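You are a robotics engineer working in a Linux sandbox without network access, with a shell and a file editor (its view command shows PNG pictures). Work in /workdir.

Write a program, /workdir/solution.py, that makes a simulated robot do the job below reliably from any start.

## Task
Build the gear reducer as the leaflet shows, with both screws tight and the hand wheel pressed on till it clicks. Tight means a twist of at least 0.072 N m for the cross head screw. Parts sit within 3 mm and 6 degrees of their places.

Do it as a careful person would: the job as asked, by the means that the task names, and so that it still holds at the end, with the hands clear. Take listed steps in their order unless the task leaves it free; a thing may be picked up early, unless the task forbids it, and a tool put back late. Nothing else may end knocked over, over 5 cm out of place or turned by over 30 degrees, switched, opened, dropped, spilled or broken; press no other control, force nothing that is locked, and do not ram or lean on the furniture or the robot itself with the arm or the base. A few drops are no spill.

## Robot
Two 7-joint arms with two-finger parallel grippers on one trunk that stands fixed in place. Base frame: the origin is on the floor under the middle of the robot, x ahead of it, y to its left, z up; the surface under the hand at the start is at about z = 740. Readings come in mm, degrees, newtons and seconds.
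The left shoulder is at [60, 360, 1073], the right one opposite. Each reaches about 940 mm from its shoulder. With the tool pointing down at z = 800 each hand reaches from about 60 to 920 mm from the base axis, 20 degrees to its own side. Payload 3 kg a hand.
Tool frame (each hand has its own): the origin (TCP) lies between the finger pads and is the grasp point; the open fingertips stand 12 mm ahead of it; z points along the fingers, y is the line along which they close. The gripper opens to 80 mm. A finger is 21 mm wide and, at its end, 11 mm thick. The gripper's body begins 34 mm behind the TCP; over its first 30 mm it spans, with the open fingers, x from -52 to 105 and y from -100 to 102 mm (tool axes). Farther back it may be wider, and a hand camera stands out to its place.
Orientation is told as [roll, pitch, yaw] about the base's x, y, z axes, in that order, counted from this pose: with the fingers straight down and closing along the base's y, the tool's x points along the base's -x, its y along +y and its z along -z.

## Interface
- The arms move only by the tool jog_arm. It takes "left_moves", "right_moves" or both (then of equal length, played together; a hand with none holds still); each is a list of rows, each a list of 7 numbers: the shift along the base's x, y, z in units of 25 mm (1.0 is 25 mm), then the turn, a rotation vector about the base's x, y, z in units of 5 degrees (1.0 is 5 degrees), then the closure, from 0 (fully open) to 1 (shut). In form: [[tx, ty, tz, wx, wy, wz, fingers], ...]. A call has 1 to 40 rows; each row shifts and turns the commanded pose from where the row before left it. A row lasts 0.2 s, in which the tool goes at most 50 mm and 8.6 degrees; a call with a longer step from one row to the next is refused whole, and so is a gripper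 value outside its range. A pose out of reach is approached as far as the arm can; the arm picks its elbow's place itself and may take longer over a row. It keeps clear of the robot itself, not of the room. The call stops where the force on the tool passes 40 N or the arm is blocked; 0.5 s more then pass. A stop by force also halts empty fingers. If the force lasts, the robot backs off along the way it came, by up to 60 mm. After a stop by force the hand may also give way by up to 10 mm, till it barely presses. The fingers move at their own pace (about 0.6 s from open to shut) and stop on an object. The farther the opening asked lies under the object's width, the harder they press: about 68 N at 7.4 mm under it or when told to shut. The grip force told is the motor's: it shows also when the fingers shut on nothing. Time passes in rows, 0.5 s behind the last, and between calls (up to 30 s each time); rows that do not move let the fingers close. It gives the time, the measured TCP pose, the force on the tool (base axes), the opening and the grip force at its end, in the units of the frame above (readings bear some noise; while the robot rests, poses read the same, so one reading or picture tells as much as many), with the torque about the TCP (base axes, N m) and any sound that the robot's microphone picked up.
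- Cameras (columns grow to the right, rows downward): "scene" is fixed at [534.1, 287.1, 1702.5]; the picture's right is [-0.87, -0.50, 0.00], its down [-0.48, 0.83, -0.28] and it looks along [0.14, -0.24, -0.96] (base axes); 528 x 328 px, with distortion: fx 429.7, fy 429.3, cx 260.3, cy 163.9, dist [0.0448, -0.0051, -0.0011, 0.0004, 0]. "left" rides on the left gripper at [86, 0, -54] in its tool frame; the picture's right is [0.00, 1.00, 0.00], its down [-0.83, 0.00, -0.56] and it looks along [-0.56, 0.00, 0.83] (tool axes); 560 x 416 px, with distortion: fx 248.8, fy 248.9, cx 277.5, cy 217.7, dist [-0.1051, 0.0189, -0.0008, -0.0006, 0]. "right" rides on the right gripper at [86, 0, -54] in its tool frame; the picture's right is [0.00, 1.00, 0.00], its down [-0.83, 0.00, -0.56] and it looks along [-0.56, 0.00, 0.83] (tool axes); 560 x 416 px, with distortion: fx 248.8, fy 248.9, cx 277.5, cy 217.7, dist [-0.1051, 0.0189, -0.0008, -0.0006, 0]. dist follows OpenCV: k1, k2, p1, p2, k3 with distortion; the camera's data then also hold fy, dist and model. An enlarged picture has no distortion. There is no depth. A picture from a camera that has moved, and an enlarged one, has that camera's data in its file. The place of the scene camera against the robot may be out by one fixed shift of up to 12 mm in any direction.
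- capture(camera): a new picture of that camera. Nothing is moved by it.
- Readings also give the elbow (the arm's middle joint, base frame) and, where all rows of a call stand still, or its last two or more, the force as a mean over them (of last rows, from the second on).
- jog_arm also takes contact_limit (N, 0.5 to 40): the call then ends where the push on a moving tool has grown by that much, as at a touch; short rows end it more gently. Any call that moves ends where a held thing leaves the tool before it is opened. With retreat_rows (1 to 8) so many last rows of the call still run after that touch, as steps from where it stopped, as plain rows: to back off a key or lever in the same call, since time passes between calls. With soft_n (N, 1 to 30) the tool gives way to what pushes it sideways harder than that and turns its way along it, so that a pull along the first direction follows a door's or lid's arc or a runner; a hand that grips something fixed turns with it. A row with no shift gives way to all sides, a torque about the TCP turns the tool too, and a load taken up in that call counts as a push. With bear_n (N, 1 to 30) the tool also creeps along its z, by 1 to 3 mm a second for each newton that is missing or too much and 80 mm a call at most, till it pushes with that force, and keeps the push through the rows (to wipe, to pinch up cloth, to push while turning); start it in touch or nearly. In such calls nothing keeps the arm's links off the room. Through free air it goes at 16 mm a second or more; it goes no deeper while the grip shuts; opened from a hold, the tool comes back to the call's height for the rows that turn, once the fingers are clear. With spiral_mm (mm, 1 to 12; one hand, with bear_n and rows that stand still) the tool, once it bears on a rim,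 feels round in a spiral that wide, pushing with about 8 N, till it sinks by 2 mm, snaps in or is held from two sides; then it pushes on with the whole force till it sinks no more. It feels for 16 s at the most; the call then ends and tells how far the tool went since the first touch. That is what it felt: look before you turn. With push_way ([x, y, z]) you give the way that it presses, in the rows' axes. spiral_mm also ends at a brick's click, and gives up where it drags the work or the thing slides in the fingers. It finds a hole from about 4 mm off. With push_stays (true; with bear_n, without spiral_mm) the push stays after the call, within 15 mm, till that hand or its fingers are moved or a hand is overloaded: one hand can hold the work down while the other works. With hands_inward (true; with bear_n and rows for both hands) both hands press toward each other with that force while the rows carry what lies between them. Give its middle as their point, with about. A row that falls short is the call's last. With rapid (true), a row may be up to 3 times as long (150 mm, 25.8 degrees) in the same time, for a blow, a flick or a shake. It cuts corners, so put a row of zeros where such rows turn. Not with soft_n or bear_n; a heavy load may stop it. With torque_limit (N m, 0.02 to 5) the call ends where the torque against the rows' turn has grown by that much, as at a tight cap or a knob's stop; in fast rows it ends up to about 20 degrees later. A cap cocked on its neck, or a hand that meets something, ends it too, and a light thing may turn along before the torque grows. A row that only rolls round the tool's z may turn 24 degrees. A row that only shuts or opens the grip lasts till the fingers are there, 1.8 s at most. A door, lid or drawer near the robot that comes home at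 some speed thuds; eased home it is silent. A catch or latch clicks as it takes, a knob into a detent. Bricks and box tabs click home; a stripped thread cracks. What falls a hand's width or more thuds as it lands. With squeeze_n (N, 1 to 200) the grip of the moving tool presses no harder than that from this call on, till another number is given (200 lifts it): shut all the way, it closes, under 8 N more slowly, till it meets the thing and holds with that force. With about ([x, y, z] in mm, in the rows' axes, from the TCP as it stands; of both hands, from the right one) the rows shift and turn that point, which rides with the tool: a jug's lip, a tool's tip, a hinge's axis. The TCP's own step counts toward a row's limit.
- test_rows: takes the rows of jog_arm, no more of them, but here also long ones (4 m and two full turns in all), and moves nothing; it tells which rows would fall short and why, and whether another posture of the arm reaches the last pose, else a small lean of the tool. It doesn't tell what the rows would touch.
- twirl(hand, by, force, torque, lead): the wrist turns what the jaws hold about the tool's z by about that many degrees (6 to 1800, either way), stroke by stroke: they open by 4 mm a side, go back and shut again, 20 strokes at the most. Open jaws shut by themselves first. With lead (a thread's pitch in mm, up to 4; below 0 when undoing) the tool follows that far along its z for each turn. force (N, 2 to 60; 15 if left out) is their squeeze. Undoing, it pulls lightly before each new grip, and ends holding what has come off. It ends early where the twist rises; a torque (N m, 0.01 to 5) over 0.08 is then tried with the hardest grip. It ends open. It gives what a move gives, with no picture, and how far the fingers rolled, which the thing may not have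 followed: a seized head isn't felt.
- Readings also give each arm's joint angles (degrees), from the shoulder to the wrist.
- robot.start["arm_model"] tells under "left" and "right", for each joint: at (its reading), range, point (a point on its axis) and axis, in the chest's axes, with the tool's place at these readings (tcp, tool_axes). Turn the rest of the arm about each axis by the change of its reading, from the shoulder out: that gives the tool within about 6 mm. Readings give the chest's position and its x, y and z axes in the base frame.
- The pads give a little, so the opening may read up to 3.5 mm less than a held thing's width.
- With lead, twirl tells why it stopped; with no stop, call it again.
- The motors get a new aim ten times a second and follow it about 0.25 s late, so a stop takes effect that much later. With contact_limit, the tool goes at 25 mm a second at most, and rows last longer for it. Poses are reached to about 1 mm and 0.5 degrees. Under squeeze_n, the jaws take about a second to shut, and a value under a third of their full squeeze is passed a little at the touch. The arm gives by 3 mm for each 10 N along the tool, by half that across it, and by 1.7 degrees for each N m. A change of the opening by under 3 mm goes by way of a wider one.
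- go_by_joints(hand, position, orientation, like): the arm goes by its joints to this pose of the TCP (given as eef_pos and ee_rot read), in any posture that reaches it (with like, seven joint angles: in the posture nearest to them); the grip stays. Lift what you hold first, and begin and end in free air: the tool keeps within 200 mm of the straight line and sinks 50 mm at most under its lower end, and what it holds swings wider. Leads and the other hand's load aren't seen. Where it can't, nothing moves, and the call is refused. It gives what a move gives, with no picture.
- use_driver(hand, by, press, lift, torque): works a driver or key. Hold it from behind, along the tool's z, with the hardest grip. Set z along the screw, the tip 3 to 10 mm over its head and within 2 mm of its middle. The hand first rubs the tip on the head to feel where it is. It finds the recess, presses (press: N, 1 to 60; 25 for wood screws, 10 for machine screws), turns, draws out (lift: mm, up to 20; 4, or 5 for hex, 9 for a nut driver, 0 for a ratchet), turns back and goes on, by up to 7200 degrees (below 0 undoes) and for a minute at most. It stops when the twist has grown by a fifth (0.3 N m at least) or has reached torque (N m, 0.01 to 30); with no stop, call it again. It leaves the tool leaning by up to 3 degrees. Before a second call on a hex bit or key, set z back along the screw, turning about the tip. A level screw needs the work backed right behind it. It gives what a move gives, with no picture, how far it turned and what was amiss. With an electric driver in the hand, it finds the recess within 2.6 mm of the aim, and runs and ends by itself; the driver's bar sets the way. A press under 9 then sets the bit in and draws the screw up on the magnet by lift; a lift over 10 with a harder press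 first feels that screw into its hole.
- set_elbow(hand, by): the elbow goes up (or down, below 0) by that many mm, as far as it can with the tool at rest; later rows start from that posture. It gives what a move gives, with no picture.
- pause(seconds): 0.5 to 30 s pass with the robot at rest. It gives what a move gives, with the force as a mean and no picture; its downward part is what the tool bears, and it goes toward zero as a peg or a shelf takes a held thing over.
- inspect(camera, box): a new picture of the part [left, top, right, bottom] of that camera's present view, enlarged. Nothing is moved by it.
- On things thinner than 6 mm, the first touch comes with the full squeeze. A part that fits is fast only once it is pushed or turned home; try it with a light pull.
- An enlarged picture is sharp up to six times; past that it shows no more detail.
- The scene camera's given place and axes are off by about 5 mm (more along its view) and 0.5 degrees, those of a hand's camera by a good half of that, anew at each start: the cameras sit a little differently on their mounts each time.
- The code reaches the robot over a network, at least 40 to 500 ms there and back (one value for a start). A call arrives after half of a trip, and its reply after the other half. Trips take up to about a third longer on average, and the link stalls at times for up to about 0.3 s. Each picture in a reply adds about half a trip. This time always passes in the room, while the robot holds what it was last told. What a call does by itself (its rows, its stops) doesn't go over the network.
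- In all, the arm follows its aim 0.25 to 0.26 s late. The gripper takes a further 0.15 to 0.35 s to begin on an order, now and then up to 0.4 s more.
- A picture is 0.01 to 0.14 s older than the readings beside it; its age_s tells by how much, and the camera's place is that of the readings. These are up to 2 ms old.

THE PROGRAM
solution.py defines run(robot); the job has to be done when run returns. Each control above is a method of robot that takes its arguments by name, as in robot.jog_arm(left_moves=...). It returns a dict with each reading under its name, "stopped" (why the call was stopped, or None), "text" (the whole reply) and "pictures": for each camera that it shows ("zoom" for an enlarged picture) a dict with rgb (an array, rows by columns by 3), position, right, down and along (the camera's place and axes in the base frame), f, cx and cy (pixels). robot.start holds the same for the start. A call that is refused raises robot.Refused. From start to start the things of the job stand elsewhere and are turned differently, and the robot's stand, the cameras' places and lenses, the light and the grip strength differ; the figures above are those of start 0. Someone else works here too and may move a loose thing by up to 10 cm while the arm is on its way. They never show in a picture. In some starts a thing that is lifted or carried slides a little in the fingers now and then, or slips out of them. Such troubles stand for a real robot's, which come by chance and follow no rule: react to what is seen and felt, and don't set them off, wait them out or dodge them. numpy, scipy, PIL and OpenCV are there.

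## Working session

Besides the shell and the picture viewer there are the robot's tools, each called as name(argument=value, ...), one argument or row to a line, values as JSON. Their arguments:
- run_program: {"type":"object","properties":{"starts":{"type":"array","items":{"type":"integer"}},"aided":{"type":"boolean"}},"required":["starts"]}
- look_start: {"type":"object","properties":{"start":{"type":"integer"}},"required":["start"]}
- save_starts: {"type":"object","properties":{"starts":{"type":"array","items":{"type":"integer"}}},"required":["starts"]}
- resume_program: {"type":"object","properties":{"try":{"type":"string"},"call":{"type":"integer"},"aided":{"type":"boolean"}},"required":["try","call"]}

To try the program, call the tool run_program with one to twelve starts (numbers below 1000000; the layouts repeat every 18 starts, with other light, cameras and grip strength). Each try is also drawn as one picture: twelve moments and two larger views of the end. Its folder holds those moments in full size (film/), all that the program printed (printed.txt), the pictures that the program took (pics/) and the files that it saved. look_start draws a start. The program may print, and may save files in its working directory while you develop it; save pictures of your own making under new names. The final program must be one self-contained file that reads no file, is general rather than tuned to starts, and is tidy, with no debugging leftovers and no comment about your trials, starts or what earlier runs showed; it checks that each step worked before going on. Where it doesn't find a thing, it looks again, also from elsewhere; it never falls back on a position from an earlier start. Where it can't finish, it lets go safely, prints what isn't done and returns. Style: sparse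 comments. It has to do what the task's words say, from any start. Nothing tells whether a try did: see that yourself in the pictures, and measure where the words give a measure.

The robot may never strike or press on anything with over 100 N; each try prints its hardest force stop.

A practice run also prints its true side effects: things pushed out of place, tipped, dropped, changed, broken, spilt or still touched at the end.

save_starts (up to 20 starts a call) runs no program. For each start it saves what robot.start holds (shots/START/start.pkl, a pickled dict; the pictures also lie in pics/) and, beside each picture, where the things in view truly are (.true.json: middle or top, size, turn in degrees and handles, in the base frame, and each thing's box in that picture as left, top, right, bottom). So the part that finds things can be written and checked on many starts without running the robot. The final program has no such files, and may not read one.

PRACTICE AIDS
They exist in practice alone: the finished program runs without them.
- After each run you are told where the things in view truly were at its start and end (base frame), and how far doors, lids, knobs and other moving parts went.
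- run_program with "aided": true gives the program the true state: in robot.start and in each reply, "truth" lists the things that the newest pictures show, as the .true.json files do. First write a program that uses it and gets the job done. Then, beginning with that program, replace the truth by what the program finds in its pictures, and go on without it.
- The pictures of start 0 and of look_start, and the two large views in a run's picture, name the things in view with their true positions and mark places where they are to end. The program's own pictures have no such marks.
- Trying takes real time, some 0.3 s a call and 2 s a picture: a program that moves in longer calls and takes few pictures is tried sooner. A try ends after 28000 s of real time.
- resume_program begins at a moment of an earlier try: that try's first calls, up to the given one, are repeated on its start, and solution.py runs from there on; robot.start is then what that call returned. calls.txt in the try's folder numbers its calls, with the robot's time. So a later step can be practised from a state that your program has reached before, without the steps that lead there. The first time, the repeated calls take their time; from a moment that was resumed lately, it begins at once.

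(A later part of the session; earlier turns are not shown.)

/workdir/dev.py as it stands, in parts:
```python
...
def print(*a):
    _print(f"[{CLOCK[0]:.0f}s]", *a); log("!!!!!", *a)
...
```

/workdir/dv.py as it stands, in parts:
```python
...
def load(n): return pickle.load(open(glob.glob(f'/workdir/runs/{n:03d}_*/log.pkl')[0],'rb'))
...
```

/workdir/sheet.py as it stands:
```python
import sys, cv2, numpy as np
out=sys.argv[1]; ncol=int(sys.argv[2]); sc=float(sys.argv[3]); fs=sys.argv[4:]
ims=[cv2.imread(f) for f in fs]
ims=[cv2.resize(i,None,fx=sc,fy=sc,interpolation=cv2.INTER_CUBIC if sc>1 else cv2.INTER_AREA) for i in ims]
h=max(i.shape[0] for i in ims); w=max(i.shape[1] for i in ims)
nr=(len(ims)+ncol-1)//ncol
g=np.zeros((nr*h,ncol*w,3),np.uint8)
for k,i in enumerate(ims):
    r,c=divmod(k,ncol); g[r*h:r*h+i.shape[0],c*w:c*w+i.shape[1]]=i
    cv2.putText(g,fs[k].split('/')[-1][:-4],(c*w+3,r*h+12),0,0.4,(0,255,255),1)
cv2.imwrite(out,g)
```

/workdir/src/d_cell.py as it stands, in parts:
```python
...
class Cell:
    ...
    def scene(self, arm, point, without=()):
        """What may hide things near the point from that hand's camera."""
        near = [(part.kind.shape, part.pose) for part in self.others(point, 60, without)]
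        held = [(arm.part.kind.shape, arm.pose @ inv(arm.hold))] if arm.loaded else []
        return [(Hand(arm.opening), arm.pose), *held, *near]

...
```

```bash
cd /workdir; cat src/d_cell.py src/e_find.py
```

```text
# ---------------------------------------------------------------- the work place

WORK_AREA = np.array([[540.0, -480.0], [1100.0, 560.0]])
GRID = np.stack(np.meshgrid(*[np.arange(low, high, 4.0) for low, high in WORK_AREA.T], indexing="ij"), -1)


def raised(pose, height):
    return shifted(pose, height * UP)


class Cell:
    """What is known of the table, and how the hands get about on it."""

    def __init__(self, robot):
        self.arms = [Arm(robot, "left"), Arm(robot, "right")]
        self.base, self.holder = Part(BASE), Part(HOLDER)
        loose = (BRIDGE, DOUBLE_GEAR, OUTPUT_GEAR, PINION, WHEEL, SPACER, BUSH, BUSH, BUSH)
        stored = (INPUT_SHAFT, SHORT_SHAFT, SHORT_SHAFT, SCREW, SCREW)
        self.parts = [self.base, self.holder, *map(Part, loose),
                      *[Part(kind, frame([x, 0, 9 if kind is SCREW else 4]), self.holder)
                        for kind, x in zip(stored, HOLDER_SLOTS)]]
        self.floor_plan = np.zeros(GRID.shape[:2], int)
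        self.clutter = np.zeros((0, 3))

    def every(self, kind):
        return [part for part in self.parts if part.kind is kind]

    def group(self, host, without=()):
        """The part with all that rides on it, as one shape."""
        riders = [(part.kind.shape, part.local) for part in self.parts if part.host is host and part not in without]
        return Group([(host.kind.shape, np.eye(4)), *riders]) if riders else host.kind.shape

    def others(self, point, radius, without=()):
        return [part for part in self.parts if part.known and part not in without
                and norm((part.middle - point)[:2]) < radius + part.kind.size / 2]

    def cloud(self, point, radius, without=()):
        clouds = [carry(part.pose, part.kind.cloud) for part in self.others(point, radius, without)]
        cloud = np.concatenate([self.clutter, *clouds])
        return cloud[np.hypot(*(cloud - point)[:, :2].T) < radius]

    def scene(self, arm, point, without=()):
        """What may hide things near the point from that hand's camera."""
        near = [(part.kind.shape, part.pose) for part in self.others(point, 60, without)]
        held = [(arm.part.kind.shape, arm.pose @ inv(arm.hold))] if arm.loaded else []
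        return [(Hand(arm.opening), arm.pose), *held, *near]

    def park(self, arm):
        goal = frame([430, 450 * arm.side, 960], tool_turn(0))
        if norm(difference(goal, arm.pose)[:3]) > 20:
            self.fly(arm, goal)

    def travel(self, arm, goal):
        self.park(self.arms[self.arms[0] is arm])
        self.fly(arm, goal)

    def fly(self, arm, goal):
        """Up, across at the lowest height that clears everything, and down."""
        boxes = hand_boxes(max(arm.opening, 80 * (1 - arm.closure)))
        if arm.loaded:
            load = carry(inv(arm.hold), arm.part.kind.cloud)
            boxes = np.concatenate([boxes, [[load.min(0), load.max(0)]]])
        start = arm.pose
        way = difference(goal, start)
        cloud = self.cloud(start[:3, 3] + way[:3] / 2, norm(way[:2]) / 2 + 170)
        floor = TABLE + (42 if norm(way[:2]) > 25 or norm(way[3:]) > 20 else 0)
        best = (-np.inf, [])
        for height in min(start[2, 3], goal[2, 3]) + np.arange(0, 170, 10):
            ends = [raised(pose, max(0, height - pose[2, 3])) for pose in (start, goal)]
            path = [ends[0], *arm.line(*ends, pace=12, ease=False)]
            room = min(min(clearance(pose, boxes, cloud), lowest(pose, boxes) - floor + 12) for pose in path)
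            if room > best[0] + 1:
                best = (room, ends)
            if room > 12:
                break
        if best[0] < 1:
            raise Trouble(f"there is no free way for the {arm.name} hand")
        stops = [start, *best[1], goal]
        arm.go(*[b for a, b in zip(stops, stops[1:]) if norm(difference(a, b)) > 0.01])

    def pose_cost(self, arm, tool, opening, cloud, target):
        """How awkward a pose of the hand is: for reach, for room round the hand and for the camera's view."""
        boxes = hand_boxes(opening)
        if not arm.reaches(tool) or lowest(tool, boxes) < TABLE + 0.9:
            return np.inf
        gap = clearance(tool, boxes, cloud)
        if gap < 1.5 or not arm.reaches(raised(tool, 70)) or clearance(raised(tool, 12), boxes, cloud) < 1.5:
            return np.inf
        eye = carry(raised(tool, 20), MOUNT[:3, 3])
        way = (eye - target) / norm(eye - target)
        along = (cloud - target) @ way
        sight = np.linalg.norm(cloud - target - along[:, None] * way, axis=1)[along > 14].min(initial=15.0)
        return (20 / gap + (15 - sight) / 4 + max(0, 20 - arm.spare_reach(tool)) / 5
                + max(0, abs(arm.twist(tool) + 45) - 100) / 30)

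    def plan(self, part, seat=None, turns=(), arms=None, extra=np.zeros((0, 3))):
        """The best (cost, arm, hold) for taking the part to the seat; with no seat, just for lifting it."""
        kind = part.kind
        here = np.concatenate([self.cloud(part.middle, 200, [part]), extra])
        there = None if seat is None else self.cloud(seat[:3, 3], 200, [part])

        @functools.cache
        def arrival(arm, style, spin):
            goal = seat @ frame(turn=spin) @ upright[style]
            return self.pose_cost(arm, goal, kind.width + 6, there, carry(seat, kind.middle)), arm.twist(goal)

        best, upright = (np.inf, None, None), {}
        for (cost, style, spin, hold), arm in itertools.product(holds(kind, seat is None), arms or self.arms):
            if cost + 2.6 > best[0]:
                break
            tool = part.pose @ hold
            cost += self.pose_cost(arm, tool, kind.width + 12, here, carry(part.pose, kind.grip))
            if cost < best[0]:
                twist = arm.twist(tool)
                upright.setdefault(style, frame(turn=-spin) @ hold)
                ends = [arrival(arm, style, round(spin + turn) % 360) for turn in turns] or [(1.3, twist)]
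                cost += abs(twist - arm.twist(arm.pose)) / 200 + min(c + abs(t - twist) / 200 for c, t in ends)
                best = min(best, (cost, arm, hold), key=lambda entry: entry[0])
        return best

    def free_spots(self, arm):
        """Bare places of the table for setting the held part down, the handiest first."""
        part = arm.part
        cloud = self.cloud(np.array([750.0, 0, TABLE]), 700, [part])
        room = cKDTree(np.concatenate([cloud[:, :2], GRID[self.floor_plan <= 0]])).query
        points = GRID[::5, ::5].reshape(-1, 2)
        spare = room(points)[0] - part.kind.radius * (0.5 if part.kind is BRIDGE else 1)
        merit = np.minimum(spare, 60) - np.abs(points[:, 0] - 660) / 4 - np.linalg.norm(points - arm.pose[:2, 3], axis=1) / 12
        return [frame([*points[i], TABLE]) for i in np.argsort(-merit)[:6] if spare[i] > 20]


@functools.cache
def holds(kind, rough):
    """Ways to hold a part, as (penalty, style, spin, tool pose in the part's frame); rough ones only shift it."""
    pitches = (0, 8, -8, 16, -16, 24, -24, 32, -32, 40, 48)
    rolls, offsets, depths = (0, 6, -6, 12, -12) if rough else [0], [0], [kind.ahead]
    if kind is BRIDGE:
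        rolls = range(-24, 25, 3) if rough else [0]
        offsets = range(-72, 73, 18) if rough else (0, 18, -18)
        depths = (4, 7.5) if rough else (4, 9)
    found = []
    for style in itertools.product(pitches, rolls, offsets, depths):
        pitch, roll, offset, ahead = style
        penalty = abs(pitch) / 3 + abs(roll) / 1.5 + abs(offset) / 8 + (ahead - kind.ahead) / 3
        turns = [rot(spin * UP) @ rot([roll, 0, 0]) @ tool_turn(0, pitch) for spin in kind.flats or range(0, 360, 10)]
        tools = [frame(kind.grip + [offset, 0, 0] - ahead * turn[:, 2], turn) for turn in turns]
        if clearance(tools[0], hand_boxes(kind.width + 5), kind.cloud) > 0.5:
            found += [(penalty, style, spin, tool) for spin, tool in zip(kind.flats or range(0, 360, 10), tools)]
    return sorted(found, key=lambda entry: entry[0])


# ---------------------------------------------------------------- finding things

LOOKOUTS = ((1, 690, -20, 1020, 3), (0, 700, 280, 1010, 3), (1, 700, -220, 1000, 4), (0, 720, 130, 990, 10),
            (0, 620, 420, 1000, 0), (1, 600, -100, 960, 0), (0, 600, 160, 960, 0), (1, 750, -120, 980, 16))


def silhouette(view, points, grow=0):
    mask = np.zeros(view.rgb.shape[:2], np.uint8)
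    cv2.fillConvexPoly(mask, cv2.convexHull(np.rint(view.project(points)).astype(np.int32)), 1)
    return ndimage.maximum_filter(mask, 2 * grow + 1) > 0


class Overview:
    """A wide picture of the table, with each pixel's colour told against the bare table's."""

    def __init__(self, arm):
        self.view = view = arm.look()
        pixels = np.stack(np.meshgrid(*map(np.arange, view.size)), -1)
        places = view.ground(pixels, TABLE)[..., :2]
        self.valid = ((places > WORK_AREA[0]) & (places < WORK_AREA[1])).all(-1) & view.shows(pixels)
        for box in Hand(arm.opening).boxes:
            self.valid &= ~silhouette(view, carry(arm.pose, box[CORNERS, [0, 1, 2]]), 5)
        if arm.loaded:
            self.valid &= ~silhouette(view, carry(arm.pose @ inv(arm.hold), arm.part.kind.cloud), 12)
        tone = np.log(view.tone)
        u, v = np.moveaxis(2 * pixels / view.size - 1, -1, 0)
        terms = np.stack([u ** i * v ** j for i in range(5) for j in range(5 - i)], -1)
        table = np.median(tone[self.valid], 0)
        for limit in (0.25, 0.15, 0.1, 0.07, 0.07):
            bare = self.valid & (np.abs(tone - table).max(-1) < limit)
            table = terms @ np.linalg.lstsq(terms[bare][::7], tone[bare][::7], rcond=0.02)[0]
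        self.colour = (tone - table) @ np.array([[1, 1, 1], [3, -3, 0], [0, -3, 3]]).T / 3
        self.bare = (np.abs(self.colour - [-0.1, 0, 0]) < [0.2, 0.03, 0.03]).all(-1)

    def covered(self, parts, grow):
        masks = [silhouette(self.view, carry(part.pose, part.kind.cloud), grow) for part in parts if part.known]
        return np.any([np.zeros_like(self.valid), *masks], 0)

    def like(self, kind):
        light, *tint = COLOURS[kind]
        spread = 0.025 + 0.3 * norm(tint)
        return (np.abs(self.colour - COLOURS[kind]) < [0.14 + 0.15 * abs(light) + spread, spread, spread]).all(-1)

    def blobs(self, kind, taken):
        """Patches of the kind's colour and about its size, as (misfit, middle, heading of the long side)."""
        view, found = self.view, []
        mask = self.like(kind) & ~self.bare & self.valid & ~taken
        labels, _ = ndimage.label(ndimage.gaussian_filter(mask.astype(float), 1 + min(kind.radius, 28) / 14) > 0.4)
        large = np.flatnonzero(np.bincount(labels.ravel()) > kind.size ** 2 / 50)
        for label in np.setdiff1d(large, [0, *labels[ndimage.binary_dilation(~self.valid, iterations=2)]]):
            blob = ndimage.binary_fill_holes(labels == label)
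            points = view.ground(np.argwhere(blob)[:, ::-1], TABLE + kind.seen_at)
            middle, (length, width), heading = cv2.minAreaRect(points[:, :2].astype(np.float32))
            heading += 90 * (width > length)
            model = silhouette(view, carry(frame([*middle, TABLE], heading), kind.cloud))
            ring = ndimage.maximum_filter(blob, 15) & ~ndimage.maximum_filter(blob, 9) & ~taken
            misfit = abs(np.log(blob.sum() / max(model.sum(), 1))) + 1.5 * np.mean(~(self.bare & self.valid)[ring])
            if misfit < 1.3:
                found.append((misfit, middle, heading))
        return sorted(found)


class Eyes:
    """Finds the parts and measures how they stand."""

    def __init__(self, cell):
        self.cell = cell

    def missing(self):
        held = [arm.part for arm in self.cell.arms]
        return [part for part in self.cell.parts if part.local is None and part not in held]

    def survey(self, needed, least=1):
        """Looks over the table from one place after another till the needed parts are found."""
        cell = self.cell
        for arm in cell.arms:
            if arm.pose[2, 3] < 920:
                arm.go(raised(arm.pose, 930 - arm.pose[2, 3]), pace=20)
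        for count, (index, x, y, z, pitch) in enumerate(LOOKOUTS):
            if count >= least and all(part.known for part in needed):
                return
            arm = cell.arms[index]
            if arm.part is None:
                arm.closure = 0.0
            cell.travel(arm, frame([x, y, z], tool_turn(0, pitch)))
            self.take_stock(arm, Overview(arm))
        for part in needed:
            if not part.known:
                raise Trouble(f"the {part.kind.name} is nowhere to be seen")

    def take_stock(self, arm, over):
        cell = self.cell
        for part in cell.parts:
            if part.known and part.host is None and part.kind in COLOURS:
                shown = over.covered([part], 0) & over.valid
                if shown.sum() > 40 and over.bare[shown].mean() > 0.6:
                    part.forget()
        for part in self.missing():
            for misfit, middle, heading in over.blobs(part.kind, over.covered(cell.parts, 3))[:3]:
                note("blob", part.kind.name, misfit, np.array(middle), heading)
                if self.identify(arm, part, middle, heading):
                    break
            if part.kind is BRIDGE and part.known and part.pose[2, 3] > TABLE + 7 and not cell.every(REST):
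                cell.parts.append(Part(REST, raised(part.pose, -14)))
        self.chart(over)

    def identify(self, arm, part, middle, heading):
        """Tells by an enlarged picture whether the part stands at that place."""
        kind = part.kind
        turns = heading + np.add.outer([0, 180], [-4, -2, 0, 2, 4]).ravel() if kind.period == 360 else kind.turns
        levels = (0, 14) if kind is BRIDGE else [0]
        poses = [frame([*middle, TABLE + level], turn) for level in levels for turn in turns]
        centre = carry(poses[0], kind.middle)
        view = arm.look(centre, kind.size + 30)
        shape, scene = self.cell.group(part), self.cell.scene(arm, centre, [part])
        score, pose = search(view, shape, poses, 6 + kind.size / 10, scene, grain=1.0)[0]
        found = fit([view], shape, pose, [5, 5, 1, 0.2, 0.2, 4], scene, 2.5, kind.middle)
        note("identify", kind.name, score, found.support, found.pose[:3, 3], yaw_of(found.pose), view=view, items=[(shape, found.pose)], scene=scene)
        if found.support > 0.5 and score > 0.2:
            part.pose = frame([*found.pose[:2, 3], pose[2, 3]], yaw_of(found.pose))
        return part.known

    def chart(self, over):
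        """Whatever else hides the table is an obstacle; a wide one, like the leaflet, only slopes in front."""
        cell, view = self.cell, over.view
        pixels = view.project(np.dstack([GRID, np.full(GRID.shape[:2], TABLE)]))
        islands, _ = ndimage.label(ndimage.binary_opening(over.bare & over.valid, iterations=2))
        table = (np.bincount(islands.ravel()) > 2500)[islands] & (islands > 0)
        other = ndimage.binary_opening(~table & ~over.covered(cell.parts, 6), iterations=2)
        bare, other = (view.shows(pixels) & (view.sample(pixels, (mask & over.valid).astype(np.float32)) > 0.9)
                       for mask in (~other, other))
        cell.floor_plan[other & (cell.floor_plan == 0)] = -1
        cell.floor_plan[bare] = 1
        nearest = ndimage.distance_transform_edt(cell.floor_plan == 0, return_distances=False, return_indices=True)
        blocked = cell.floor_plan[tuple(nearest)] < 0
        labels, _ = ndimage.label(blocked)
        wide = (np.bincount(labels.ravel()) > 1500)[labels]
        depth = np.where(wide, *(ndimage.distance_transform_edt(blocked, (4, aside)) for aside in (24, 4)))
        edge = blocked & (depth < 130)
        cell.clutter = np.c_[GRID[edge], TABLE + 2 + 1.8 * depth[edge]]

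    def locate(self, arm, part):
        """Looks closely at a part that stands about where it is believed to, and corrects its pose."""
        kind = part.kind
        view = arm.look(part.middle, min(kind.size, 150) + 14)
        scene = self.cell.scene(arm, part.middle, [part])
        score, pose = search(view, kind.shape, [part.pose @ frame(turn=turn) for turn in kind.turns], 10, scene)[0]
        found = fit([view], kind.shape, pose, [5, 5, 0.3, 0.2, 0.2, 4], scene, 1.5, kind.middle)
        if kind in GEARS and found.support > 0.3:
            found = self.clock(view, kind, found.pose, scene)
        note("locate", kind.name, score, found.support, difference(found.pose, part.pose), view=view, items=[(kind.shape, found.pose)], scene=scene)
        if found.support < 0.5:
            part.forget()
            raise Trouble(f"the {kind.name} is not where it was")
        part.pose = found.pose

    @staticmethod
    def clock(view, kind, pose, scene):
        """A gear's teeth fit in many turns; its hexagonal socket tells which is the true one."""
        top = frame(kind.height * UP)
        socket = search(view, SOCKET, [pose @ top @ frame(turn=turn) for turn in range(0, 60, 2)], 1, grain=0.2)[0][1]
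        socket = fit([view], SOCKET, socket, [1, 1, 0.2, 0.2, 0.2, 4], (), 0.7).pose
        pose = pose @ frame(turn=yaw_of(inv(pose) @ socket))
        fits = [fit([view], kind.shape, pose @ frame(turn=turn), [5, 5, 0.3, 0.2, 0.2, 4], scene, 1.5, kind.middle)
                for turn in (0, 60, 120)]
        return max(fits, key=lambda found: found.support - abs(wrap(yaw_of(inv(pose) @ found.pose), 60)) / 30)

    def in_hand(self, arm):
        """Looks how the part sits in the fingers."""
        kind, pose = arm.part.kind, inv(arm.hold)
        view = arm.look(carry(pose, kind.middle), min(kind.size, 110) + 8, np.eye(4))
        scene = [(Hand(arm.opening), np.eye(4))]
        score, guess = search(view, kind.shape, [pose], 6, scene, level=False)[0]
        found = max((fit([view], kind.shape, start, [1.5, 0.5, 1.5, 3, 4, 3], scene, 1.5, kind.grip, expect=pose)
                     for start in (pose, guess)), key=lambda found: found.support)
        note("in hand", kind.name, score, found.support, difference(found.pose @ frame(kind.grip), pose @ frame(kind.grip)), view=view, items=[(kind.shape, found.pose)], scene=scene)
        if found.support < 0.5:
            raise Trouble(f"the {kind.name} does not sit in the fingers as it should")
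        arm.hold = inv(found.pose)

    def sight(self, arm, spot, without=()):
        """Measures the base near a spot of its own frame; gives the picture and the base's pose in it."""
        cell, base = self.cell, self.cell.base
        view = arm.look(carry(base.pose, spot), 100)
        shape = cell.group(base, without)
        scene = cell.scene(arm, carry(base.pose, spot), [base, *[part for part in cell.parts
                                                                 if part.host is base and part not in without]])
        score, pose = search(view, shape, [base.pose], 7, scene)[0]
        found = fit([view], shape, pose, [3, 3, 1, 0.3, 0.3, 1], scene, 1.5)
        note("base", score, found.support, difference(found.pose, base.pose), view=view, items=[(shape, found.pose)], scene=scene)
        if found.support < 0.45:
            base.forget()
            raise Trouble("the base is not where it was")
        level = frame(turn=yaw_of(found.pose))
        base.pose = shifted(level, carry(found.pose, spot) - carry(level, spot))
        return view, found.pose

    def gauge(self, arm, gear):
        """Measures how a built-in gear is turned."""
        kind = gear.kind
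        view = arm.look(gear.middle, kind.size + 6)
        scene = self.cell.scene(arm, gear.middle, [gear])
        poses = [gear.pose @ frame(turn=turn) for turn in np.arange(-6, 6.1, 1.5)]
        score, pose = search(view, kind.shape, poses, 2.5, scene)[0]
        found = fit([view], kind.shape, pose, [2, 2, 1, 0.5, 0.5, 4], scene, 1.0, kind.middle)
        note("gauge", kind.name, score, found.support, difference(found.pose, gear.pose), view=view, items=[(kind.shape, found.pose)], scene=scene)
        if found.support > 0.4:
            gear.local = gear.local @ frame(turn=difference(found.pose, gear.pose)[5])

    def lift_of(self, arm, part, most):
        """How far a built-in part stands over its seat; None if it isn't there."""
        kind = part.kind
        view, base = self.sight(arm, carry(part.local, kind.middle), [part])
        seat, scene = base @ part.local, self.cell.scene(arm, part.middle, [part])
        score, pose = search(view, kind.shape, [raised(seat, h) for h in np.arange(0, most, 1.5)], 0.5, scene)[0]
        lift = pose[2, 3] - seat[2, 3]
        found = fit([view], kind.shape, pose, [0.15, 0.15, 3, 0.5, 0.5, 3], scene, 1.0, expect=raised(seat, lift))
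        note("lift", kind.name, score, found.support, lift, difference(found.pose, seat), view=view, items=[(kind.shape, found.pose)], scene=scene)
        return found.pose[2, 3] - seat[2, 3] if found.support > 0.35 else None
```

```bash
cd /workdir; cat src/f_job.py; cat dev.py exp0.py
```

```text
# ---------------------------------------------------------------- the job

ANY_TURN = range(0, 360, 10)
HEX_TURNS = range(0, 360, 60)
SCREW_TORQUE = 0.13
STROKE = 240


class Seat:
    """Where a part belongs on the base, the ways it may be turned, how far it travels once it has entered,
    the gear that it has to mesh with, and how much of the way it may slide by itself."""

    def __init__(self, local, turns, entry, mesh=None, drop=0.0):
        self.local, self.turns, self.entry, self.mesh, self.drop = local, turns, entry, mesh, drop


class Job:
    def __init__(self, robot):
        self.robot = robot
        self.cell = Cell(robot)
        self.eyes = Eyes(self.cell)
        self.base = self.cell.base

    def steps(self):
        cell = self.cell
        shafts = [*cell.every(INPUT_SHAFT), *cell.every(SHORT_SHAFT)]
        (double,), (pinion,), (output,) = map(cell.every, (DOUBLE_GEAR, PINION, OUTPUT_GEAR))
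        yield "finding the parts", self.prepare
        for part in (*cell.every(SPACER), double, pinion, output, *cell.every(BRIDGE), *cell.every(WHEEL)):
            yield f"making room for the {part.kind.name}", lambda: self.persist(lambda attempt: self.make_room(part))
        for x, bush in zip(AXLES, cell.every(BUSH)):
            yield "a bush", lambda: self.build_in(bush, Seat(frame([x, 0, PLATE - 9]), ANY_TURN, 9))
        for x, shaft in zip(AXLES, shafts):
            yield f"the {shaft.kind.name}", lambda: self.build_in(
                shaft, Seat(frame([x, 0, FLANGE_TOP - 12]), ANY_TURN, 12))
        yield "the spacer", lambda: self.build_in(
            *cell.every(SPACER), Seat(frame([AXLES[2], 0, FLANGE_TOP]), ANY_TURN, 48, drop=3))
        yield "the double gear", lambda: self.build_in(double, Seat(raised(shafts[1].local, 12), HEX_TURNS, 48))
        yield "the pinion", lambda: self.build_in(
            pinion, Seat(raised(shafts[0].local, 12), HEX_TURNS, 66, (double, (26, 0.5), (14, 0))))
        yield "the output gear", lambda: self.build_in(
            output, Seat(raised(shafts[2].local, 25.5), HEX_TURNS, 35, (double, (14, 0), (26, 0.5))))
        yield "the bridge", lambda: self.build_in(*cell.every(BRIDGE), Seat(frame([0, 0, POST_TOP]), [0], 29))
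        for x, screw in zip(POSTS, cell.every(SCREW)):
            yield "a screw", lambda: self.build_in(screw, Seat(frame([x, 0, POST_TOP - 1]), ANY_TURN, 9, drop=4))
        for screw in cell.every(SCREW):
            yield "tightening a screw", lambda: self.persist(lambda attempt: self.tighten(screw))
        yield "the hand wheel", lambda: self.build_in(
            *cell.every(WHEEL), Seat(raised(frame([AXLES[0], 0, FLANGE_TOP - 12]), 64), ANY_TURN, 14))

    def prepare(self):
        for arm in self.cell.arms:
            arm.open_to(48)
            if not arm.calibrate():
                arm.go(frame([600, 300 * arm.side, 1000], tool_turn(0, 10)))
                arm.calibrate()
        self.eyes.survey(list(self.cell.parts), least=2)

    def persist(self, action, attempts=8):
        """Repeats an action after each mishap, from the state in which that left things."""
        for attempt in range(attempts):
            try:
                return action(attempt)
            except (Trouble, self.robot.Refused) as trouble:
                if attempt == attempts - 1:
                    raise
                print(f"Trying again: {trouble}.")
                for arm in self.cell.arms:
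                    if arm.part is not None and not arm.loaded:
                        arm.part = None

    def build_in(self, part, seat):
        def action(attempt):
            arm = next((arm for arm in self.cell.arms if arm.part is part), None)
            needed = [self.base] if arm else [self.base, part]
            if not all(thing.known for thing in needed):
                self.eyes.survey(needed)
            arm = arm or self.fetch(part, seat)
            local = self.insert(arm, seat, attempt)
            self.let_go(arm, local, self.base)
            lift = self.eyes.lift_of(arm, part, seat.entry)
            show_truth(self.cell, "reducer base", *[n for n, k in NAMES.items() if k is part.kind], last=part)
            if lift is None:
                part.forget()
                raise Trouble(f"the {part.kind.name} is not seen in its place")
            if lift > 2.5:
                part.local = raised(part.local, lift)
                raise Trouble(f"the {part.kind.name} stands too high")

        self.persist(action)

    def make_room(self, part):
        """Shifts the part now if the gear train, once it stands, would bar the hand from it."""
        cell = self.cell
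        if not (part.known and self.base.known):
            self.eyes.survey([part, self.base])
        train = [(INPUT_SHAFT, 0, 0), (SHORT_SHAFT, 1, 0), (SHORT_SHAFT, 2, 0), (DOUBLE_GEAR, 1, 12), (OUTPUT_GEAR, 2, 25)]
        extra = np.concatenate([carry(self.base.pose @ frame([AXLES[axle], 0, FLANGE_TOP - 12 + z]), kind.cloud)
                                for kind, axle, z in train])
        later = cell.plan(part, extra=extra)[0]
        if later > 15 and later > cell.plan(part)[0] + 5:
            self.shift(part)

    def shift(self, part):
        arm = next((arm for arm in self.cell.arms if arm.part is part), None) or self.pick(part)
        self.set_down(arm)

    def fetch(self, part, seat):
        """Takes the part up; if no hold suits both ends of its way, it is first set down somewhere handier."""
        if self.cell.plan(part, raised(self.base.pose @ seat.local, seat.drop), seat.turns)[0] > 25:
            self.shift(part)
        return self.pick(part, raised(self.base.pose @ seat.local, seat.drop), seat.turns)

    def pick(self, part, goal=None, turns=()):
        cell, kind = self.cell, part.kind
        arm = None
        for closely in (True, False):
            cost, arm, hold = cell.plan(part, goal, turns, arm and [arm])
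            if arm is None:
                raise Trouble(f"there is no way to take the {kind.name} to its place")
            arm.closure = 1 - (kind.width + 12) / 80
            cell.travel(arm, raised(part.pose @ hold, 45))
            if closely:
                self.eyes.locate(arm, part)
        tool = part.pose @ hold
        note("pick", kind.name, arm.name, cost, split_turn(tool), arm.spare_reach(tool), hold[:3, 3])
        arm.go(raised(tool, 16), pace=20)
        if not arm.move(tool, pace=5, contact_limit=6):
            arm.move(raised(arm.pose, 30), pace=10)
            raise Trouble(f"the hand met something on its way to the {kind.name}")
        arm.shut(200)
        note("gripped", arm.opening, arm.reading("force"))
        if not -4.5 < arm.opening - kind.width < 3:
            arm.open_to(max(arm.opening, kind.width) + 8)
            arm.move(raised(arm.pose, 30), pace=10)
            raise Trouble(f"the fingers missed the {kind.name}")
        part.forget()
        arm.part, arm.hold = part, hold
        arm.go(raised(arm.pose, 22), pace=10)
        return arm

    def best_of(self, arm, goals):
        """Which of these poses the hand can best bring the held part to, and at what cost."""
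        kind, cloud = arm.part.kind, self.cell.cloud(goals[0][:3, 3], 200)
        costs = [self.cell.pose_cost(arm, goal @ arm.hold, kind.width + 6, cloud, carry(goal, kind.middle))
                 + abs(arm.twist(goal @ arm.hold) - arm.twist(arm.pose)) / 200 for goal in goals]
        return np.argmin(costs), min(costs)

    def set_down(self, arm):
        """Stands the held part on a free place of the table, as upright as the hold allows."""
        kind = arm.part.kind
        self.eyes.in_hand(arm)
        turns = [yaw_of(self.base.pose) + turn for turn in (0, -15, 15)] if kind is BRIDGE else ANY_TURN
        for share, spot in itertools.product(np.linspace(0, 1, 6), self.cell.free_spots(arm)):
            tilt = rot(-share * split_turn(arm.hold)[1])
            low = (kind.cloud @ tilt.T)[:, 2].min()
            goals = [spot @ frame(turn=turn) @ frame(-low * UP, tilt) for turn in turns]
            index, cost = self.best_of(arm, goals)
            if cost < 25:
                note("set down", share, cost, spot[:3, 3])
                self.cell.travel(arm, raised(goals[index] @ arm.hold, 6))
                for _ in range(4):
                    if arm.bear(3) > 1.5:
                        break
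                landed = arm.pose @ inv(arm.hold)
                return self.let_go(arm, frame([*landed[:2, 3], TABLE], yaw_of(landed)))
        raise Trouble(f"there is no room to set the {kind.name} down")

    def let_go(self, arm, local, host=None):
        part = arm.part
        arm.open_to(part.kind.width + 6)
        part.local, part.host, arm.part = local, host, None
        arm.move(raised(arm.pose, 6), raised(arm.pose, 45), pace=15)

    def insert(self, arm, seat, attempt):
        """Brings the held part home; gives its pose on the base."""
        cell, eyes, base, kind = self.cell, self.eyes, self.base, arm.part.kind
        choices = [seat.local @ frame(turn=turn) for turn in seat.turns]
        index, cost = self.best_of(arm, [raised(base.pose @ local, seat.drop) for local in choices])
        if cost == np.inf:
            self.set_down(arm)
            raise Trouble(f"the {kind.name} can't be brought home with this hold")
        local = choices[index]
        # The bridge would hide the base from straight over it.
        aside = frame([0, 50 * (kind is BRIDGE), 0])
        cell.travel(arm, raised(base.pose @ aside @ local @ arm.hold, seat.entry + 10))
        eyes.in_hand(arm)
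        eyes.sight(arm, local[:3, 3] + min(seat.entry, 20) * UP)
        if seat.mesh:
            eyes.gauge(arm, seat.mesh[0])
        goal = shifted(base.pose @ local @ arm.hold, [*polar(0.8 * (attempt > 1) + BIAS[0], 137 * attempt), 0])
        if kind is BRIDGE:
            arm.go(raised(goal, seat.entry + 10), pace=15)
        arm.go(raised(goal, seat.entry + 1.5), pace=4)
        if seat.mesh and self.sink(arm, goal, 16):
            swung = local @ frame(turn=self.mesh_swing(local, *seat.mesh))
            arm.move(arm.pose @ inv(local @ arm.hold) @ swung @ arm.hold, pace=4)
        if not self.sink(arm, raised(goal, seat.drop), rim=seat.entry - seat.drop) or (kind is WHEEL and not self.click(arm)):
            arm.move(raised(arm.pose, 8), pace=4)
            raise Trouble(f"the {kind.name} did not go home")
        landed = inv(base.pose) @ arm.pose @ inv(arm.hold)
        return frame(local[:3, 3], yaw_of(local if kind is BRIDGE else landed))

    @staticmethod
    def mesh_swing(local, mate, mate_teeth, own_teeth):
        """How far a gear has to turn so that its teeth stand over the gaps of its mate."""
        way = np.degrees(np.arctan2(*(local - mate.local)[1::-1, 3]))
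        shares = [(heading - yaw_of(pose)) * count / 360 - phase for heading, pose, (count, phase)
                  in ((way, mate.local, mate_teeth), (way + 180, local, own_teeth))]
        return wrap(sum(shares) - 0.5, 1) * 360 / own_teeth[0]

    def sink(self, arm, goal, stop=0.0, rim=np.inf):
        """Lets the part slide down under a light push, to its seat or to that height over it."""
        def short():
            return arm.pose[2, 3] - goal[2, 3] - stop

        def glide():
            if stop:
                arm.move(raised(arm.pose, -short()), pace=4, contact_limit=6, soft_n=1)
            return stop and short() < 2

        if glide():
            return True
        for push, wiggle in ((5, 0), (6, 70), (10, 70)):
            for _ in range(6):
                felt = arm.bear(push, 8 if stop else 8 + int(max(0, short()) / 3), wiggle / max(arm.part.kind.radius, 14))
                note("bear", push, difference(arm.pose, goal), arm.reading("force"))
                if felt > 0.6 * push or (stop and short() < 10):
                    break
            if push == 5 and short() > rim - 3:
                arm.bear(8, spiral=3)
                note("spiral", difference(arm.pose, goal), arm.reading("force"))
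                continue
            if short() < 2.2 or (felt < 0.6 * push and glide()):
                break
        if push > 6:
            arm.bear(2, 5)
        return short() < 2.5

    def click(self, arm):
        arm.heard = ""
        for push in (14, 22, 32):
            arm.bear(push)
            note("press", push, arm.heard, arm.reading("force"))
            if arm.heard:
                break
        arm.bear(2)
        return bool(arm.heard)

    def tighten(self, screw):
        """Turns a screw in with the fingers till it takes the torque."""
        cell, base = self.cell, self.base
        if not base.known:
            self.eyes.survey([base])
        x = screw.local[0, 3]
        screw.local = frame([x, 0, POST_TOP - 4])
        tips = frame([x, 0, POST_TOP + 8 + 12])
        arm = max(cell.arms, key=lambda arm: min(arm.spare_reach(frame(screw.middle, DOWNWARD)), 60) + arm.pose[0, 3] / 100)

        def tool(gap):
            place = raised(base.pose @ tips, gap)
            return frame(place[:3, 3], tool_turn(arm.bearing(place) - 45 * arm.side + STROKE / 2))

        arm.closure = 1 - 15 / 80
        cell.travel(arm, tool(30))
        self.eyes.sight(arm, tips[:3, 3] - 12 * UP, [screw])
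        arm.go(tool(8), pace=10)
        arm.move(tool(1.2), pace=2, contact_limit=4)
        tight = 0
        for stroke in range(12):
            arm.shut(30)
            start, before, opening = arm.pose, arm.reading("torque")[2], arm.opening
            arm.move(raised(arm.pose, -0.5))
            arm.roll(STROKE, 4 if tight else 12, torque_limit=SCREW_TORQUE)
            stopped = arm.reply["stopped"]
            note("stroke", opening, difference(arm.pose, start), difference(arm.measured(), tool(0))[:3], before, arm.reading("torque"), arm.reading("force"))
            arm.rest(5)
            note("   rest", arm.reading("torque"), arm.reading("force"))
            arm.open_to(15)
            tight += bool(stopped)
            if tight == 2:
                break
            arm.roll(-wrap(yaw_of(inv(tool(0)) @ arm.pose) - STROKE / 2) - STROKE / 2, 22)
            arm.move(tool(1.2), pace=2)
        arm.move(raised(arm.pose, 6), raised(arm.pose, 35), pace=15)
        lift = self.eyes.lift_of(arm, screw, 5)
        show_truth(self.cell, "reducer base", "cross head screw", last=screw)
        if not tight or lift is None or lift > 1.2:
            raise Trouble("the screw is not tight")

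    def finish(self):
        """Sets down whatever is held, and takes both hands away from the work."""
        for arm in self.cell.arms:
            for action in (lambda: arm.loaded and self.set_down(arm),
                           lambda: self.cell.park(arm)):
                try:
                    action()
                except (Trouble, self.robot.Refused) as trouble:
                    print(f"While clearing away: {trouble}.")


def run(robot):
    job = Job(robot)
    steps = job.steps()
    for name, step in steps:
        note("=====", name)
        try:
            step()
        except (Trouble, robot.Refused) as trouble:
            print(f"Stopped: {trouble}. Not done: {', '.join([name, *[name for name, _ in steps]])}.")
            break
    else:
        print("The reducer is built.")
    job.finish()


# ---- dev hooks
import pickle, time, os
np.set_printoptions(precision=2, suppress=True, linewidth=200)
NOTES = []
def log(*a):
    with open("log.txt", "a") as f: f.write(" ".join(map(str, a)) + "\n")
_print = print
def print(*a):
    _print(f"[{CLOCK[0]:.0f}s]", *a); log("!!!!!", *a)
CLOCK = [0.0]
def note(*args, view=None, items=(), scene=()):
    txt = " ".join(f"{a:.2f}" if isinstance(a, (float, np.floating)) else str(a) for a in args)
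    tag = ""
    if args[0] == "pick": LAST[0] = args[1]
    if view is not None:
        tag = f"n{len(NOTES):03d}"
        NOTES.append(dict(txt=txt, rgb=view.rgb, f=view.f, centre=view.centre, pose=view.pose, poses=[p for _, p in items]))
        im = view.rgb.copy()
        for shape, pose in items:
            p, _ = outline(view, shape, pose, scene)
            for u, v in view.project(carry(pose, p)):
                cv2.circle(im, (int(round(u * 16)), int(round(v * 16))), 9, (255, 0, 255), -1, cv2.LINE_AA, 4)
        cv2.putText(im, txt[:60], (3, 405), 0, 0.45, (255, 255, 0), 1)
        cv2.imwrite(f"{tag}.jpg", im[:, :, ::-1])
    log(f"[{CLOCK[0]:.0f}s #{CALLS[0]}] {tag} {txt}")
BIAS = [0]; CALLS = [0]; LAST = [None]
TRUTH = {}
class Spy:
    def __init__(self, robot):
        self._r = robot; self.start = robot.start; self.Refused = robot.Refused
    def __getattr__(self, name):
        f = getattr(self._r, name)
        def call(**k):
            r = f(**k); CALLS[0] += 1
            CLOCK[0] = r.get("time", CLOCK[0])
            if "truth" in r: TRUTH["now"] = r["truth"]
            if name not in ("inspect", "capture"):
                extra = [l for l in r["text"].split("\n") if not l.startswith(("time", "left_", "right_", "chest", "left joints", "right joints"))]
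                if extra: log(f"   <{name} #{CALLS[0]}>", " | ".join(extra)[:400])
                if r.get("stopped"):
                    h = "left" if "left_moves" in k or k.get("hand") == "left" else "right"
                    log("      at", r[h + "_eef_pos"], r[h + "_ee_rot"], "F", r[h + "_force"], "T", r[h + "_torque"], r[h + "_opening"])
                    if "left the tool" in r["stopped"]:
                        _print(f"[{CLOCK[0]:.0f}s] SLIP", LAST[0], r[h + "_eef_pos"])
            return r
        return call
def truth(name):
    return [(t["centre"], t["yaw"], t["tilt"]) for t in TRUTH.get("now", []) if t["name"] == name]
def dump():
    pickle.dump(NOTES, open("notes.pkl", "wb"))
NAMES = {"reducer base": BASE, "flanged bush": BUSH, "input shaft": INPUT_SHAFT, "short shaft": SHORT_SHAFT, "pinion gear": PINION,
         "double gear": DOUBLE_GEAR, "gear spacer": SPACER, "output gear": OUTPUT_GEAR, "bearing bridge": BRIDGE, "hand wheel": WHEEL}
NAMES["cross head screw"] = SCREW
def show_truth(cell, *names, last=None):
    for t in TRUTH.get("now", []):
        if t["name"] in names and (t["name"] == "reducer base" or norm(np.subtract(t["centre"], last.middle)[:2]) < 15):
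            log("      truth", t["name"], t["centre"], "foot/top", t["foot_top_z"], "yaw", t["yaw"], "tilt", t["tilt"])
_run = run
def run(robot):
    try:
        _run(Spy(robot))
    finally:
        dump()
```

```bash
cd /workdir; cat t13.py; cat t16.py; cat sv.py; cat tab.py; ls runs | tail -70 | tr '\n' ' '; nproc
```

```text
from sv import *
import solution as M
from solution import *
import time
class FA:
    loaded=False; part=None
    def __init__(s,vd): s.v=mkview(M,vd); s.pose=vd['tool']; s.opening=vd['opening']
    def look(s,*a): return s.v
class R: start=pickle.load(open('/workdir/shots/0/start.pkl','rb')); Refused=KeyError
def setup(d,ks=(3,0)):
    job=Job(R); c=job.cell
    for t in d['truth']:
        K=NAMES.get(t['name']); P=frame([*t['centre'][:2],t['foot_top_z'][0]],t['yaw'])
        if K is INPUT_SHAFT: c.holder.local=P@frame([86,0,-4])
        if K is BRIDGE: c.parts.append(Part(REST,raised(P,-14)))
        for p in c.every(K):
            if p.local is None: p.local=P; break
    for k in ks: job.eyes.chart(Overview(FA(d['views'][k])))
    return job
if __name__=='__main__':
  ims=[]
  for s,d in surveys():
    job=setup(d); c=job.cell
    im=np.zeros(GRID.shape,'u1')[...,:1].repeat(3,2); im[c.floor_plan==0]=60; im[c.floor_plan>0]=160; im[c.floor_plan<0]=(200,0,0)
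    for p in c.parts:
        ij=np.rint((carry(p.pose,p.kind.cloud)[:,:2]-WORK_AREA[0])/4).astype(int); im[ij[:,0],ij[:,1]]=(0,0,255)
    ij=np.rint((c.clutter[:,:2]-WORK_AREA[0])/4).astype(int); im[ij[:,0],ij[:,1],1]=255
    ims.append(cv2.resize(im[::-1,::-1],None,fx=2,fy=2,interpolation=0))
    out=[]; t0=time.time()
    def shift(part):
        cost,arm,hold=c.plan(part); sp=c.free_spots(part)[0]
        out.append(f'EARLY {part.kind.name} {cost:.0f} {arm.name[0]} rp {Rotation.from_matrix(hold[:3,:3]@DOWNWARD).as_euler("xyz",degrees=True)[:2].round()} at {hold[0,3]:.0f} to {sp[:2,3]}')
        part.local=sp@frame(turn=yaw_of(c.base.pose))
    def build_in(part,seat):
        cost,arm,hold=c.plan(part,raised(c.base.pose@seat.local,seat.drop),seat.turns); tag=''
        if cost>25:
            spots=c.free_spots(part); tag=f'(direct {cost:.0f}; relay {spots[0][:2,3] if spots else None})'
            cost,arm,hold=c.plan(part)
        if arm is None: out.append(f'{part.kind.name} NONE')
        elif cost>20 or tag or part.kind is BRIDGE: out.append(f'{part.kind.name} {cost:.0f} {arm.name[0]} rp {Rotation.from_matrix(hold[:3,:3]@DOWNWARD).as_euler("xyz",degrees=True)[:2].round()} at {hold[:3,3].round()} gap {clearance(part.pose@hold,hand_boxes(part.kind.width+12),c.cloud(part.middle,200,[part])):.1f} spare {arm.spare_reach(part.pose@hold):.0f} {tag}')
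        part.host,part.local=c.base,seat.local
    job.build_in=build_in; job.persist=lambda a:a(0); job.tighten=lambda s:0; job.shift=shift; job.prepare=lambda:0
    for n,st in job.steps(): st()
    M._print(s,s%18,f'{time.time()-t0:.0f}s','; '.join(out))
  save('s.png',grid(ims,3))
import pickle, glob, numpy as np
exec("".join(open(f).read() for f in sorted(glob.glob("src/[a-y]_*.py"))))
def note(*a, **k): pass
from sv import mkview
np.set_printoptions(precision=2, suppress=True)
for d in sorted(glob.glob("runs/025_*")):
    for n in pickle.load(open(d+"/notes.pkl","rb")):
        for kind in GEARS:
            if n["txt"].startswith("locate "+kind.name):
                v = View.__new__(View); v.rgb=n["rgb"]; v.f=n["f"]; v.centre=n["centre"]; v.pose=n["pose"]; v.size=np.array(v.rgb.shape[1::-1]); v.tone=cv2.GaussianBlur(v.rgb.astype(np.float32)+25,(0,0),0.7)
                p = n["poses"][0]
                r = search(v, SOCKET, [p @ frame([0,0,kind.height], t) for t in range(-30,30,2)], 1.0, grain=0.2)
                h = fit([v], SOCKET, r[0][1], [1,1,.2,.2,.2,4], (), 0.7)
                dy = difference(h.pose, p)[5]
                fs = [fit([v], kind.shape, p @ frame(turn=dy+t), [5,5,.3,.2,.2,4], (), 1.5, kind.middle) for t in (0,60,120)]
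                print(d, n["txt"][:30], "hex", round(r[0][0],2), round(r[10][0],2), round(h.support,2), round(dy,1), [(round(f.support,2), round(wrap(difference(f.pose,p)[5]-dy,60),1)) for f in fs])
import pickle,glob,numpy as np,cv2,sys
sys.path.insert(0,'/workdir')
np.set_printoptions(precision=2,suppress=True,linewidth=180)
def mkview(M,d):
    return M.View(dict(f=d['f'],cx=d['centre'][0],cy=d['centre'][1],rgb=d['rgb']),d['pose'])
def surveys():
    for f in sorted(glob.glob('/workdir/runs/024_*/survey.pkl')):
        d=pickle.load(open(f,'rb')); t={}
        for x in d['truth']: t[(x['name'],round(x['centre'][0]),round(x['centre'][1]))]=x
        d['truth']=list(t.values()); yield int(f.split('start')[1].split('/')[0]),d
def grid(ims,n):
    h=max(i.shape[0] for i in ims); w=max(i.shape[1] for i in ims)
    g=np.zeros(((len(ims)+n-1)//n*h,n*w,3),np.uint8)
    for k,i in enumerate(ims):
        r,c=divmod(k,n); g[r*h:r*h+i.shape[0],c*w:c*w+i.shape[1]]=i
    return g
def save(f,im): cv2.imwrite('/workdir/pics/'+f,np.ascontiguousarray(im[:,:,::-1]))
import json,glob,collections
import numpy as np
T=collections.defaultdict(list)
for s in range(18):
    seen={}
    for c in ['scene','left','right']:
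        for t in json.load(open(f'shots/{s}/pics/000_{c}.true.json'))['things']:
            seen[(t['name'],tuple(t['centre']))]=t
    for (n,c),t in seen.items():
        T[n].append((s,c,t['yaw'],t['size']))
for n,v in T.items():
    print(n)
    a=np.array([x[1] for x in v]); print('  x',a[:,0].min(),a[:,0].max(),'y',a[:,1].min(),a[:,1].max(),'z',a[:,2].min(),a[:,2].max(),'yaw',min(x[2] for x in v),max(x[2] for x in v), set(tuple(x[3]) for x in v), len(v))
    if n in('reducer base','bearing bridge','cross screwdriver','input shaft'): print('  ',[(x[0],x[1][:2],x[2]) for x in v])
003_start1 004_start1 005_start1 006_start1 007_start11 007_start2 008_start1 009_start0 010_start0 011_start0 012_start0 013_start0 014_start0 015_start0 016_start4 016_start9 017_start0 018_start9 019_start9 020_start9 021_start9 022_start9 023_start100 023_start101 023_start102 023_start103 023_start104 023_start105 023_start106 023_start107 023_start108 024_start110 024_start111 024_start112 024_start113 024_start114 024_start115 024_start116 024_start117 024_start118 024_start120 024_start122 024_start124 025_start14 025_start16 025_start7 025_start9 026_start0 026_start1 026_start14 026_start16 026_start2 026_start3 026_start4 026_start5 026_start6 026_start7 026_start8 026_start9 027_start0 027_start14 027_start2 027_start3 027_start4 027_start5 027_start8 027_start9 028_start0 028_start5 028_start6 2
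```

```bash
cd /workdir; python3 - <<'E'
import json,glob
for s in range(18):
    T={}
    for f in glob.glob(f'shots/{s}/pics/*scene.true.json'):
        d=json.load(open(f))
        d=d if isinstance(d,list) else d.get('things',d)
        out=[]
        for t in d:
            n=t['name']
            if n in('reducer base','bearing bridge','hand wheel','gear spacer','double gear','pinion gear','output gear','flanged bush','input shaft'):
                c=t['centre']; out.append(f"{n.split()[0][:4] if n[0] in 'dpoi' else n.split()[1][:4]}({c[0]:.0f},{c[1]:.0f}"+(f",{t['yaw']:.0f})" if n[0] in 'rb' else ')'))
        print(s,' '.join(out))
E
```

```text
0 base(664,53,-68) bush(776,175) inpu(786,423) bush(699,258) bush(722,354) pini(630,214) doub(627,293) spac(631,-163) outp(597,-226) brid(799,-17,-67) whee(732,-154)
1 base(708,22,-78) bush(724,213) inpu(830,387) bush(743,161) bush(713,277) pini(574,84) doub(671,350) spac(578,-92) outp(646,-205) brid(862,38,-103) whee(622,-45)
2 base(653,52,-69) bush(867,102) inpu(781,325) bush(855,218) bush(602,365) pini(662,241) doub(612,305) spac(656,-151) outp(589,-187) brid(848,-44,-93) whee(708,-164)
3 base(697,61,-88) bush(744,208) inpu(822,394) bush(727,254) bush(731,341) pini(597,223) doub(646,295) spac(761,-152) outp(593,-151) brid(819,42,-85) whee(681,-194)
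4 base(706,31,-87) bush(702,178) inpu(798,402) bush(701,269) bush(732,332) pini(564,116) doub(579,207) spac(759,-101) outp(587,-153) brid(808,67,-95) whee(832,-105)
5 base(658,81,-61) bush(686,245) inpu(845,404) bush(758,241) bush(721,341) pini(580,215) doub(628,315) spac(679,-83) outp(669,-207) brid(805,81,-98) whee(733,-139)
6 base(644,17,-96) bush(668,169) inpu(894,383) bush(760,220) bush(696,245) pini(586,194) doub(651,312) spac(582,-147) outp(665,-251) brid(778,-12,-123) whee(733,-132)
7 base(721,31,-109) bush(726,218) inpu(826,393) bush(590,159) bush(687,323) pini(648,191) doub(607,313) spac(588,-108) outp(645,-217) brid(866,62,-85) whee(617,-27)
8 base(645,55,-92) bush(857,81) inpu(824,347) bush(658,258) bush(716,269) pini(598,242) doub(595,327) spac(594,-121) outp(679,-186) brid(780,-27,-69) whee(810,-163)
9 base(638,48,-127) bush(730,192) inpu(791,336) bush(860,227) bush(674,356) pini(605,190) doub(640,285) spac(684,-145) outp(578,-91) brid(791,23,-67) whee(772,-119)
10 base(698,18,-111) bush(824,125) inpu(870,346) bush(716,178) bush(669,283) pini(622,165) doub(633,355) spac(569,-91) outp(585,-204) brid(849,-22,-65) whee(774,-147)
11 base(660,29,-90) bush(715,162) inpu(807,336) bush(734,220) bush(701,279) pini(632,234) doub(638,352) spac(586,-54) outp(632,-215) brid(785,-22,-110) whee(807,-150)
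12 base(687,42,-96) bush(768,176) inpu(890,390) bush(829,149) bush(726,230) pini(609,234) doub(635,327) spac(650,-150) outp(657,-244) brid(839,-5,-87) whee(733,-136)
13 base(672,36,-87) bush(725,216) inpu(859,383) bush(752,147) bush(729,363) pini(579,145) doub(668,291) spac(590,-45) outp(687,-245) brid(794,8,-66) whee(830,-148)
14 base(688,63,-57) bush(702,223) inpu(896,336) bush(712,269) bush(682,368) pini(575,174) doub(602,301) spac(694,-97) outp(626,-216) brid(852,16,-102) whee(705,-141)
15 base(661,57,-111) bush(749,192) inpu(811,358) bush(682,251) bush(704,208) pini(613,256) doub(661,333) spac(659,-111) outp(664,-194) brid(840,61,-90) whee(761,-90)
16 base(710,43,-80) bush(618,138) inpu(792,375) bush(692,306) bush(716,235) pini(567,222) doub(626,306) spac(784,9) outp(589,-119) brid(866,-2,-107) whee(721,-195)
17 base(702,72,-63) bush(723,217) inpu(814,393) bush(813,166) bush(728,327) pini(576,139) doub(605,299) spac(697,-92) outp(661,-194) brid(820,22,-92) whee(753,-114)
```

```bash
cd /workdir; ls shots/1/pics shots/7/pics; python3 sheet.py pics/s.png 2 1.3 shots/1/pics/000_scene.png shots/7/pics/000_scene.png shots/1/pics/000_right.png shots/7/pics/000_right.png; ls runs/026_start1 | head -20; cat lg.sh
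```

```text
shots/1/pics:
000_left.json
000_left.png
000_left.true.json
000_right.json
000_right.png
000_right.true.json
000_scene.json
000_scene.png
000_scene.true.json

shots/7/pics:
000_left.json
000_left.png
000_left.true.json
000_right.json
000_right.png
000_right.true.json
000_scene.json
000_scene.png
000_scene.true.json
calls.txt
film
film.png
log.txt
n000.jpg
n001.jpg
n002.jpg
n003.jpg
n004.jpg
n005.jpg
n006.jpg
n007.jpg
n008.jpg
n009.jpg
n010.jpg
n011.jpg
n012.jpg
n013.jpg
n014.jpg
n015.jpg
#!/bin/bash
# lg.sh dir from to
sed -e 's/  */ /g' -e 's/\[ /[/g' $1/log.txt | awk -v a="$2" -v b="$3" '{ if (match($0,/^\[[0-9]+s/)) t=substr($0,2,RLENGTH-2)+0; if (t>=a && t<=b) print }' | cut -c1-${4:-190}
```

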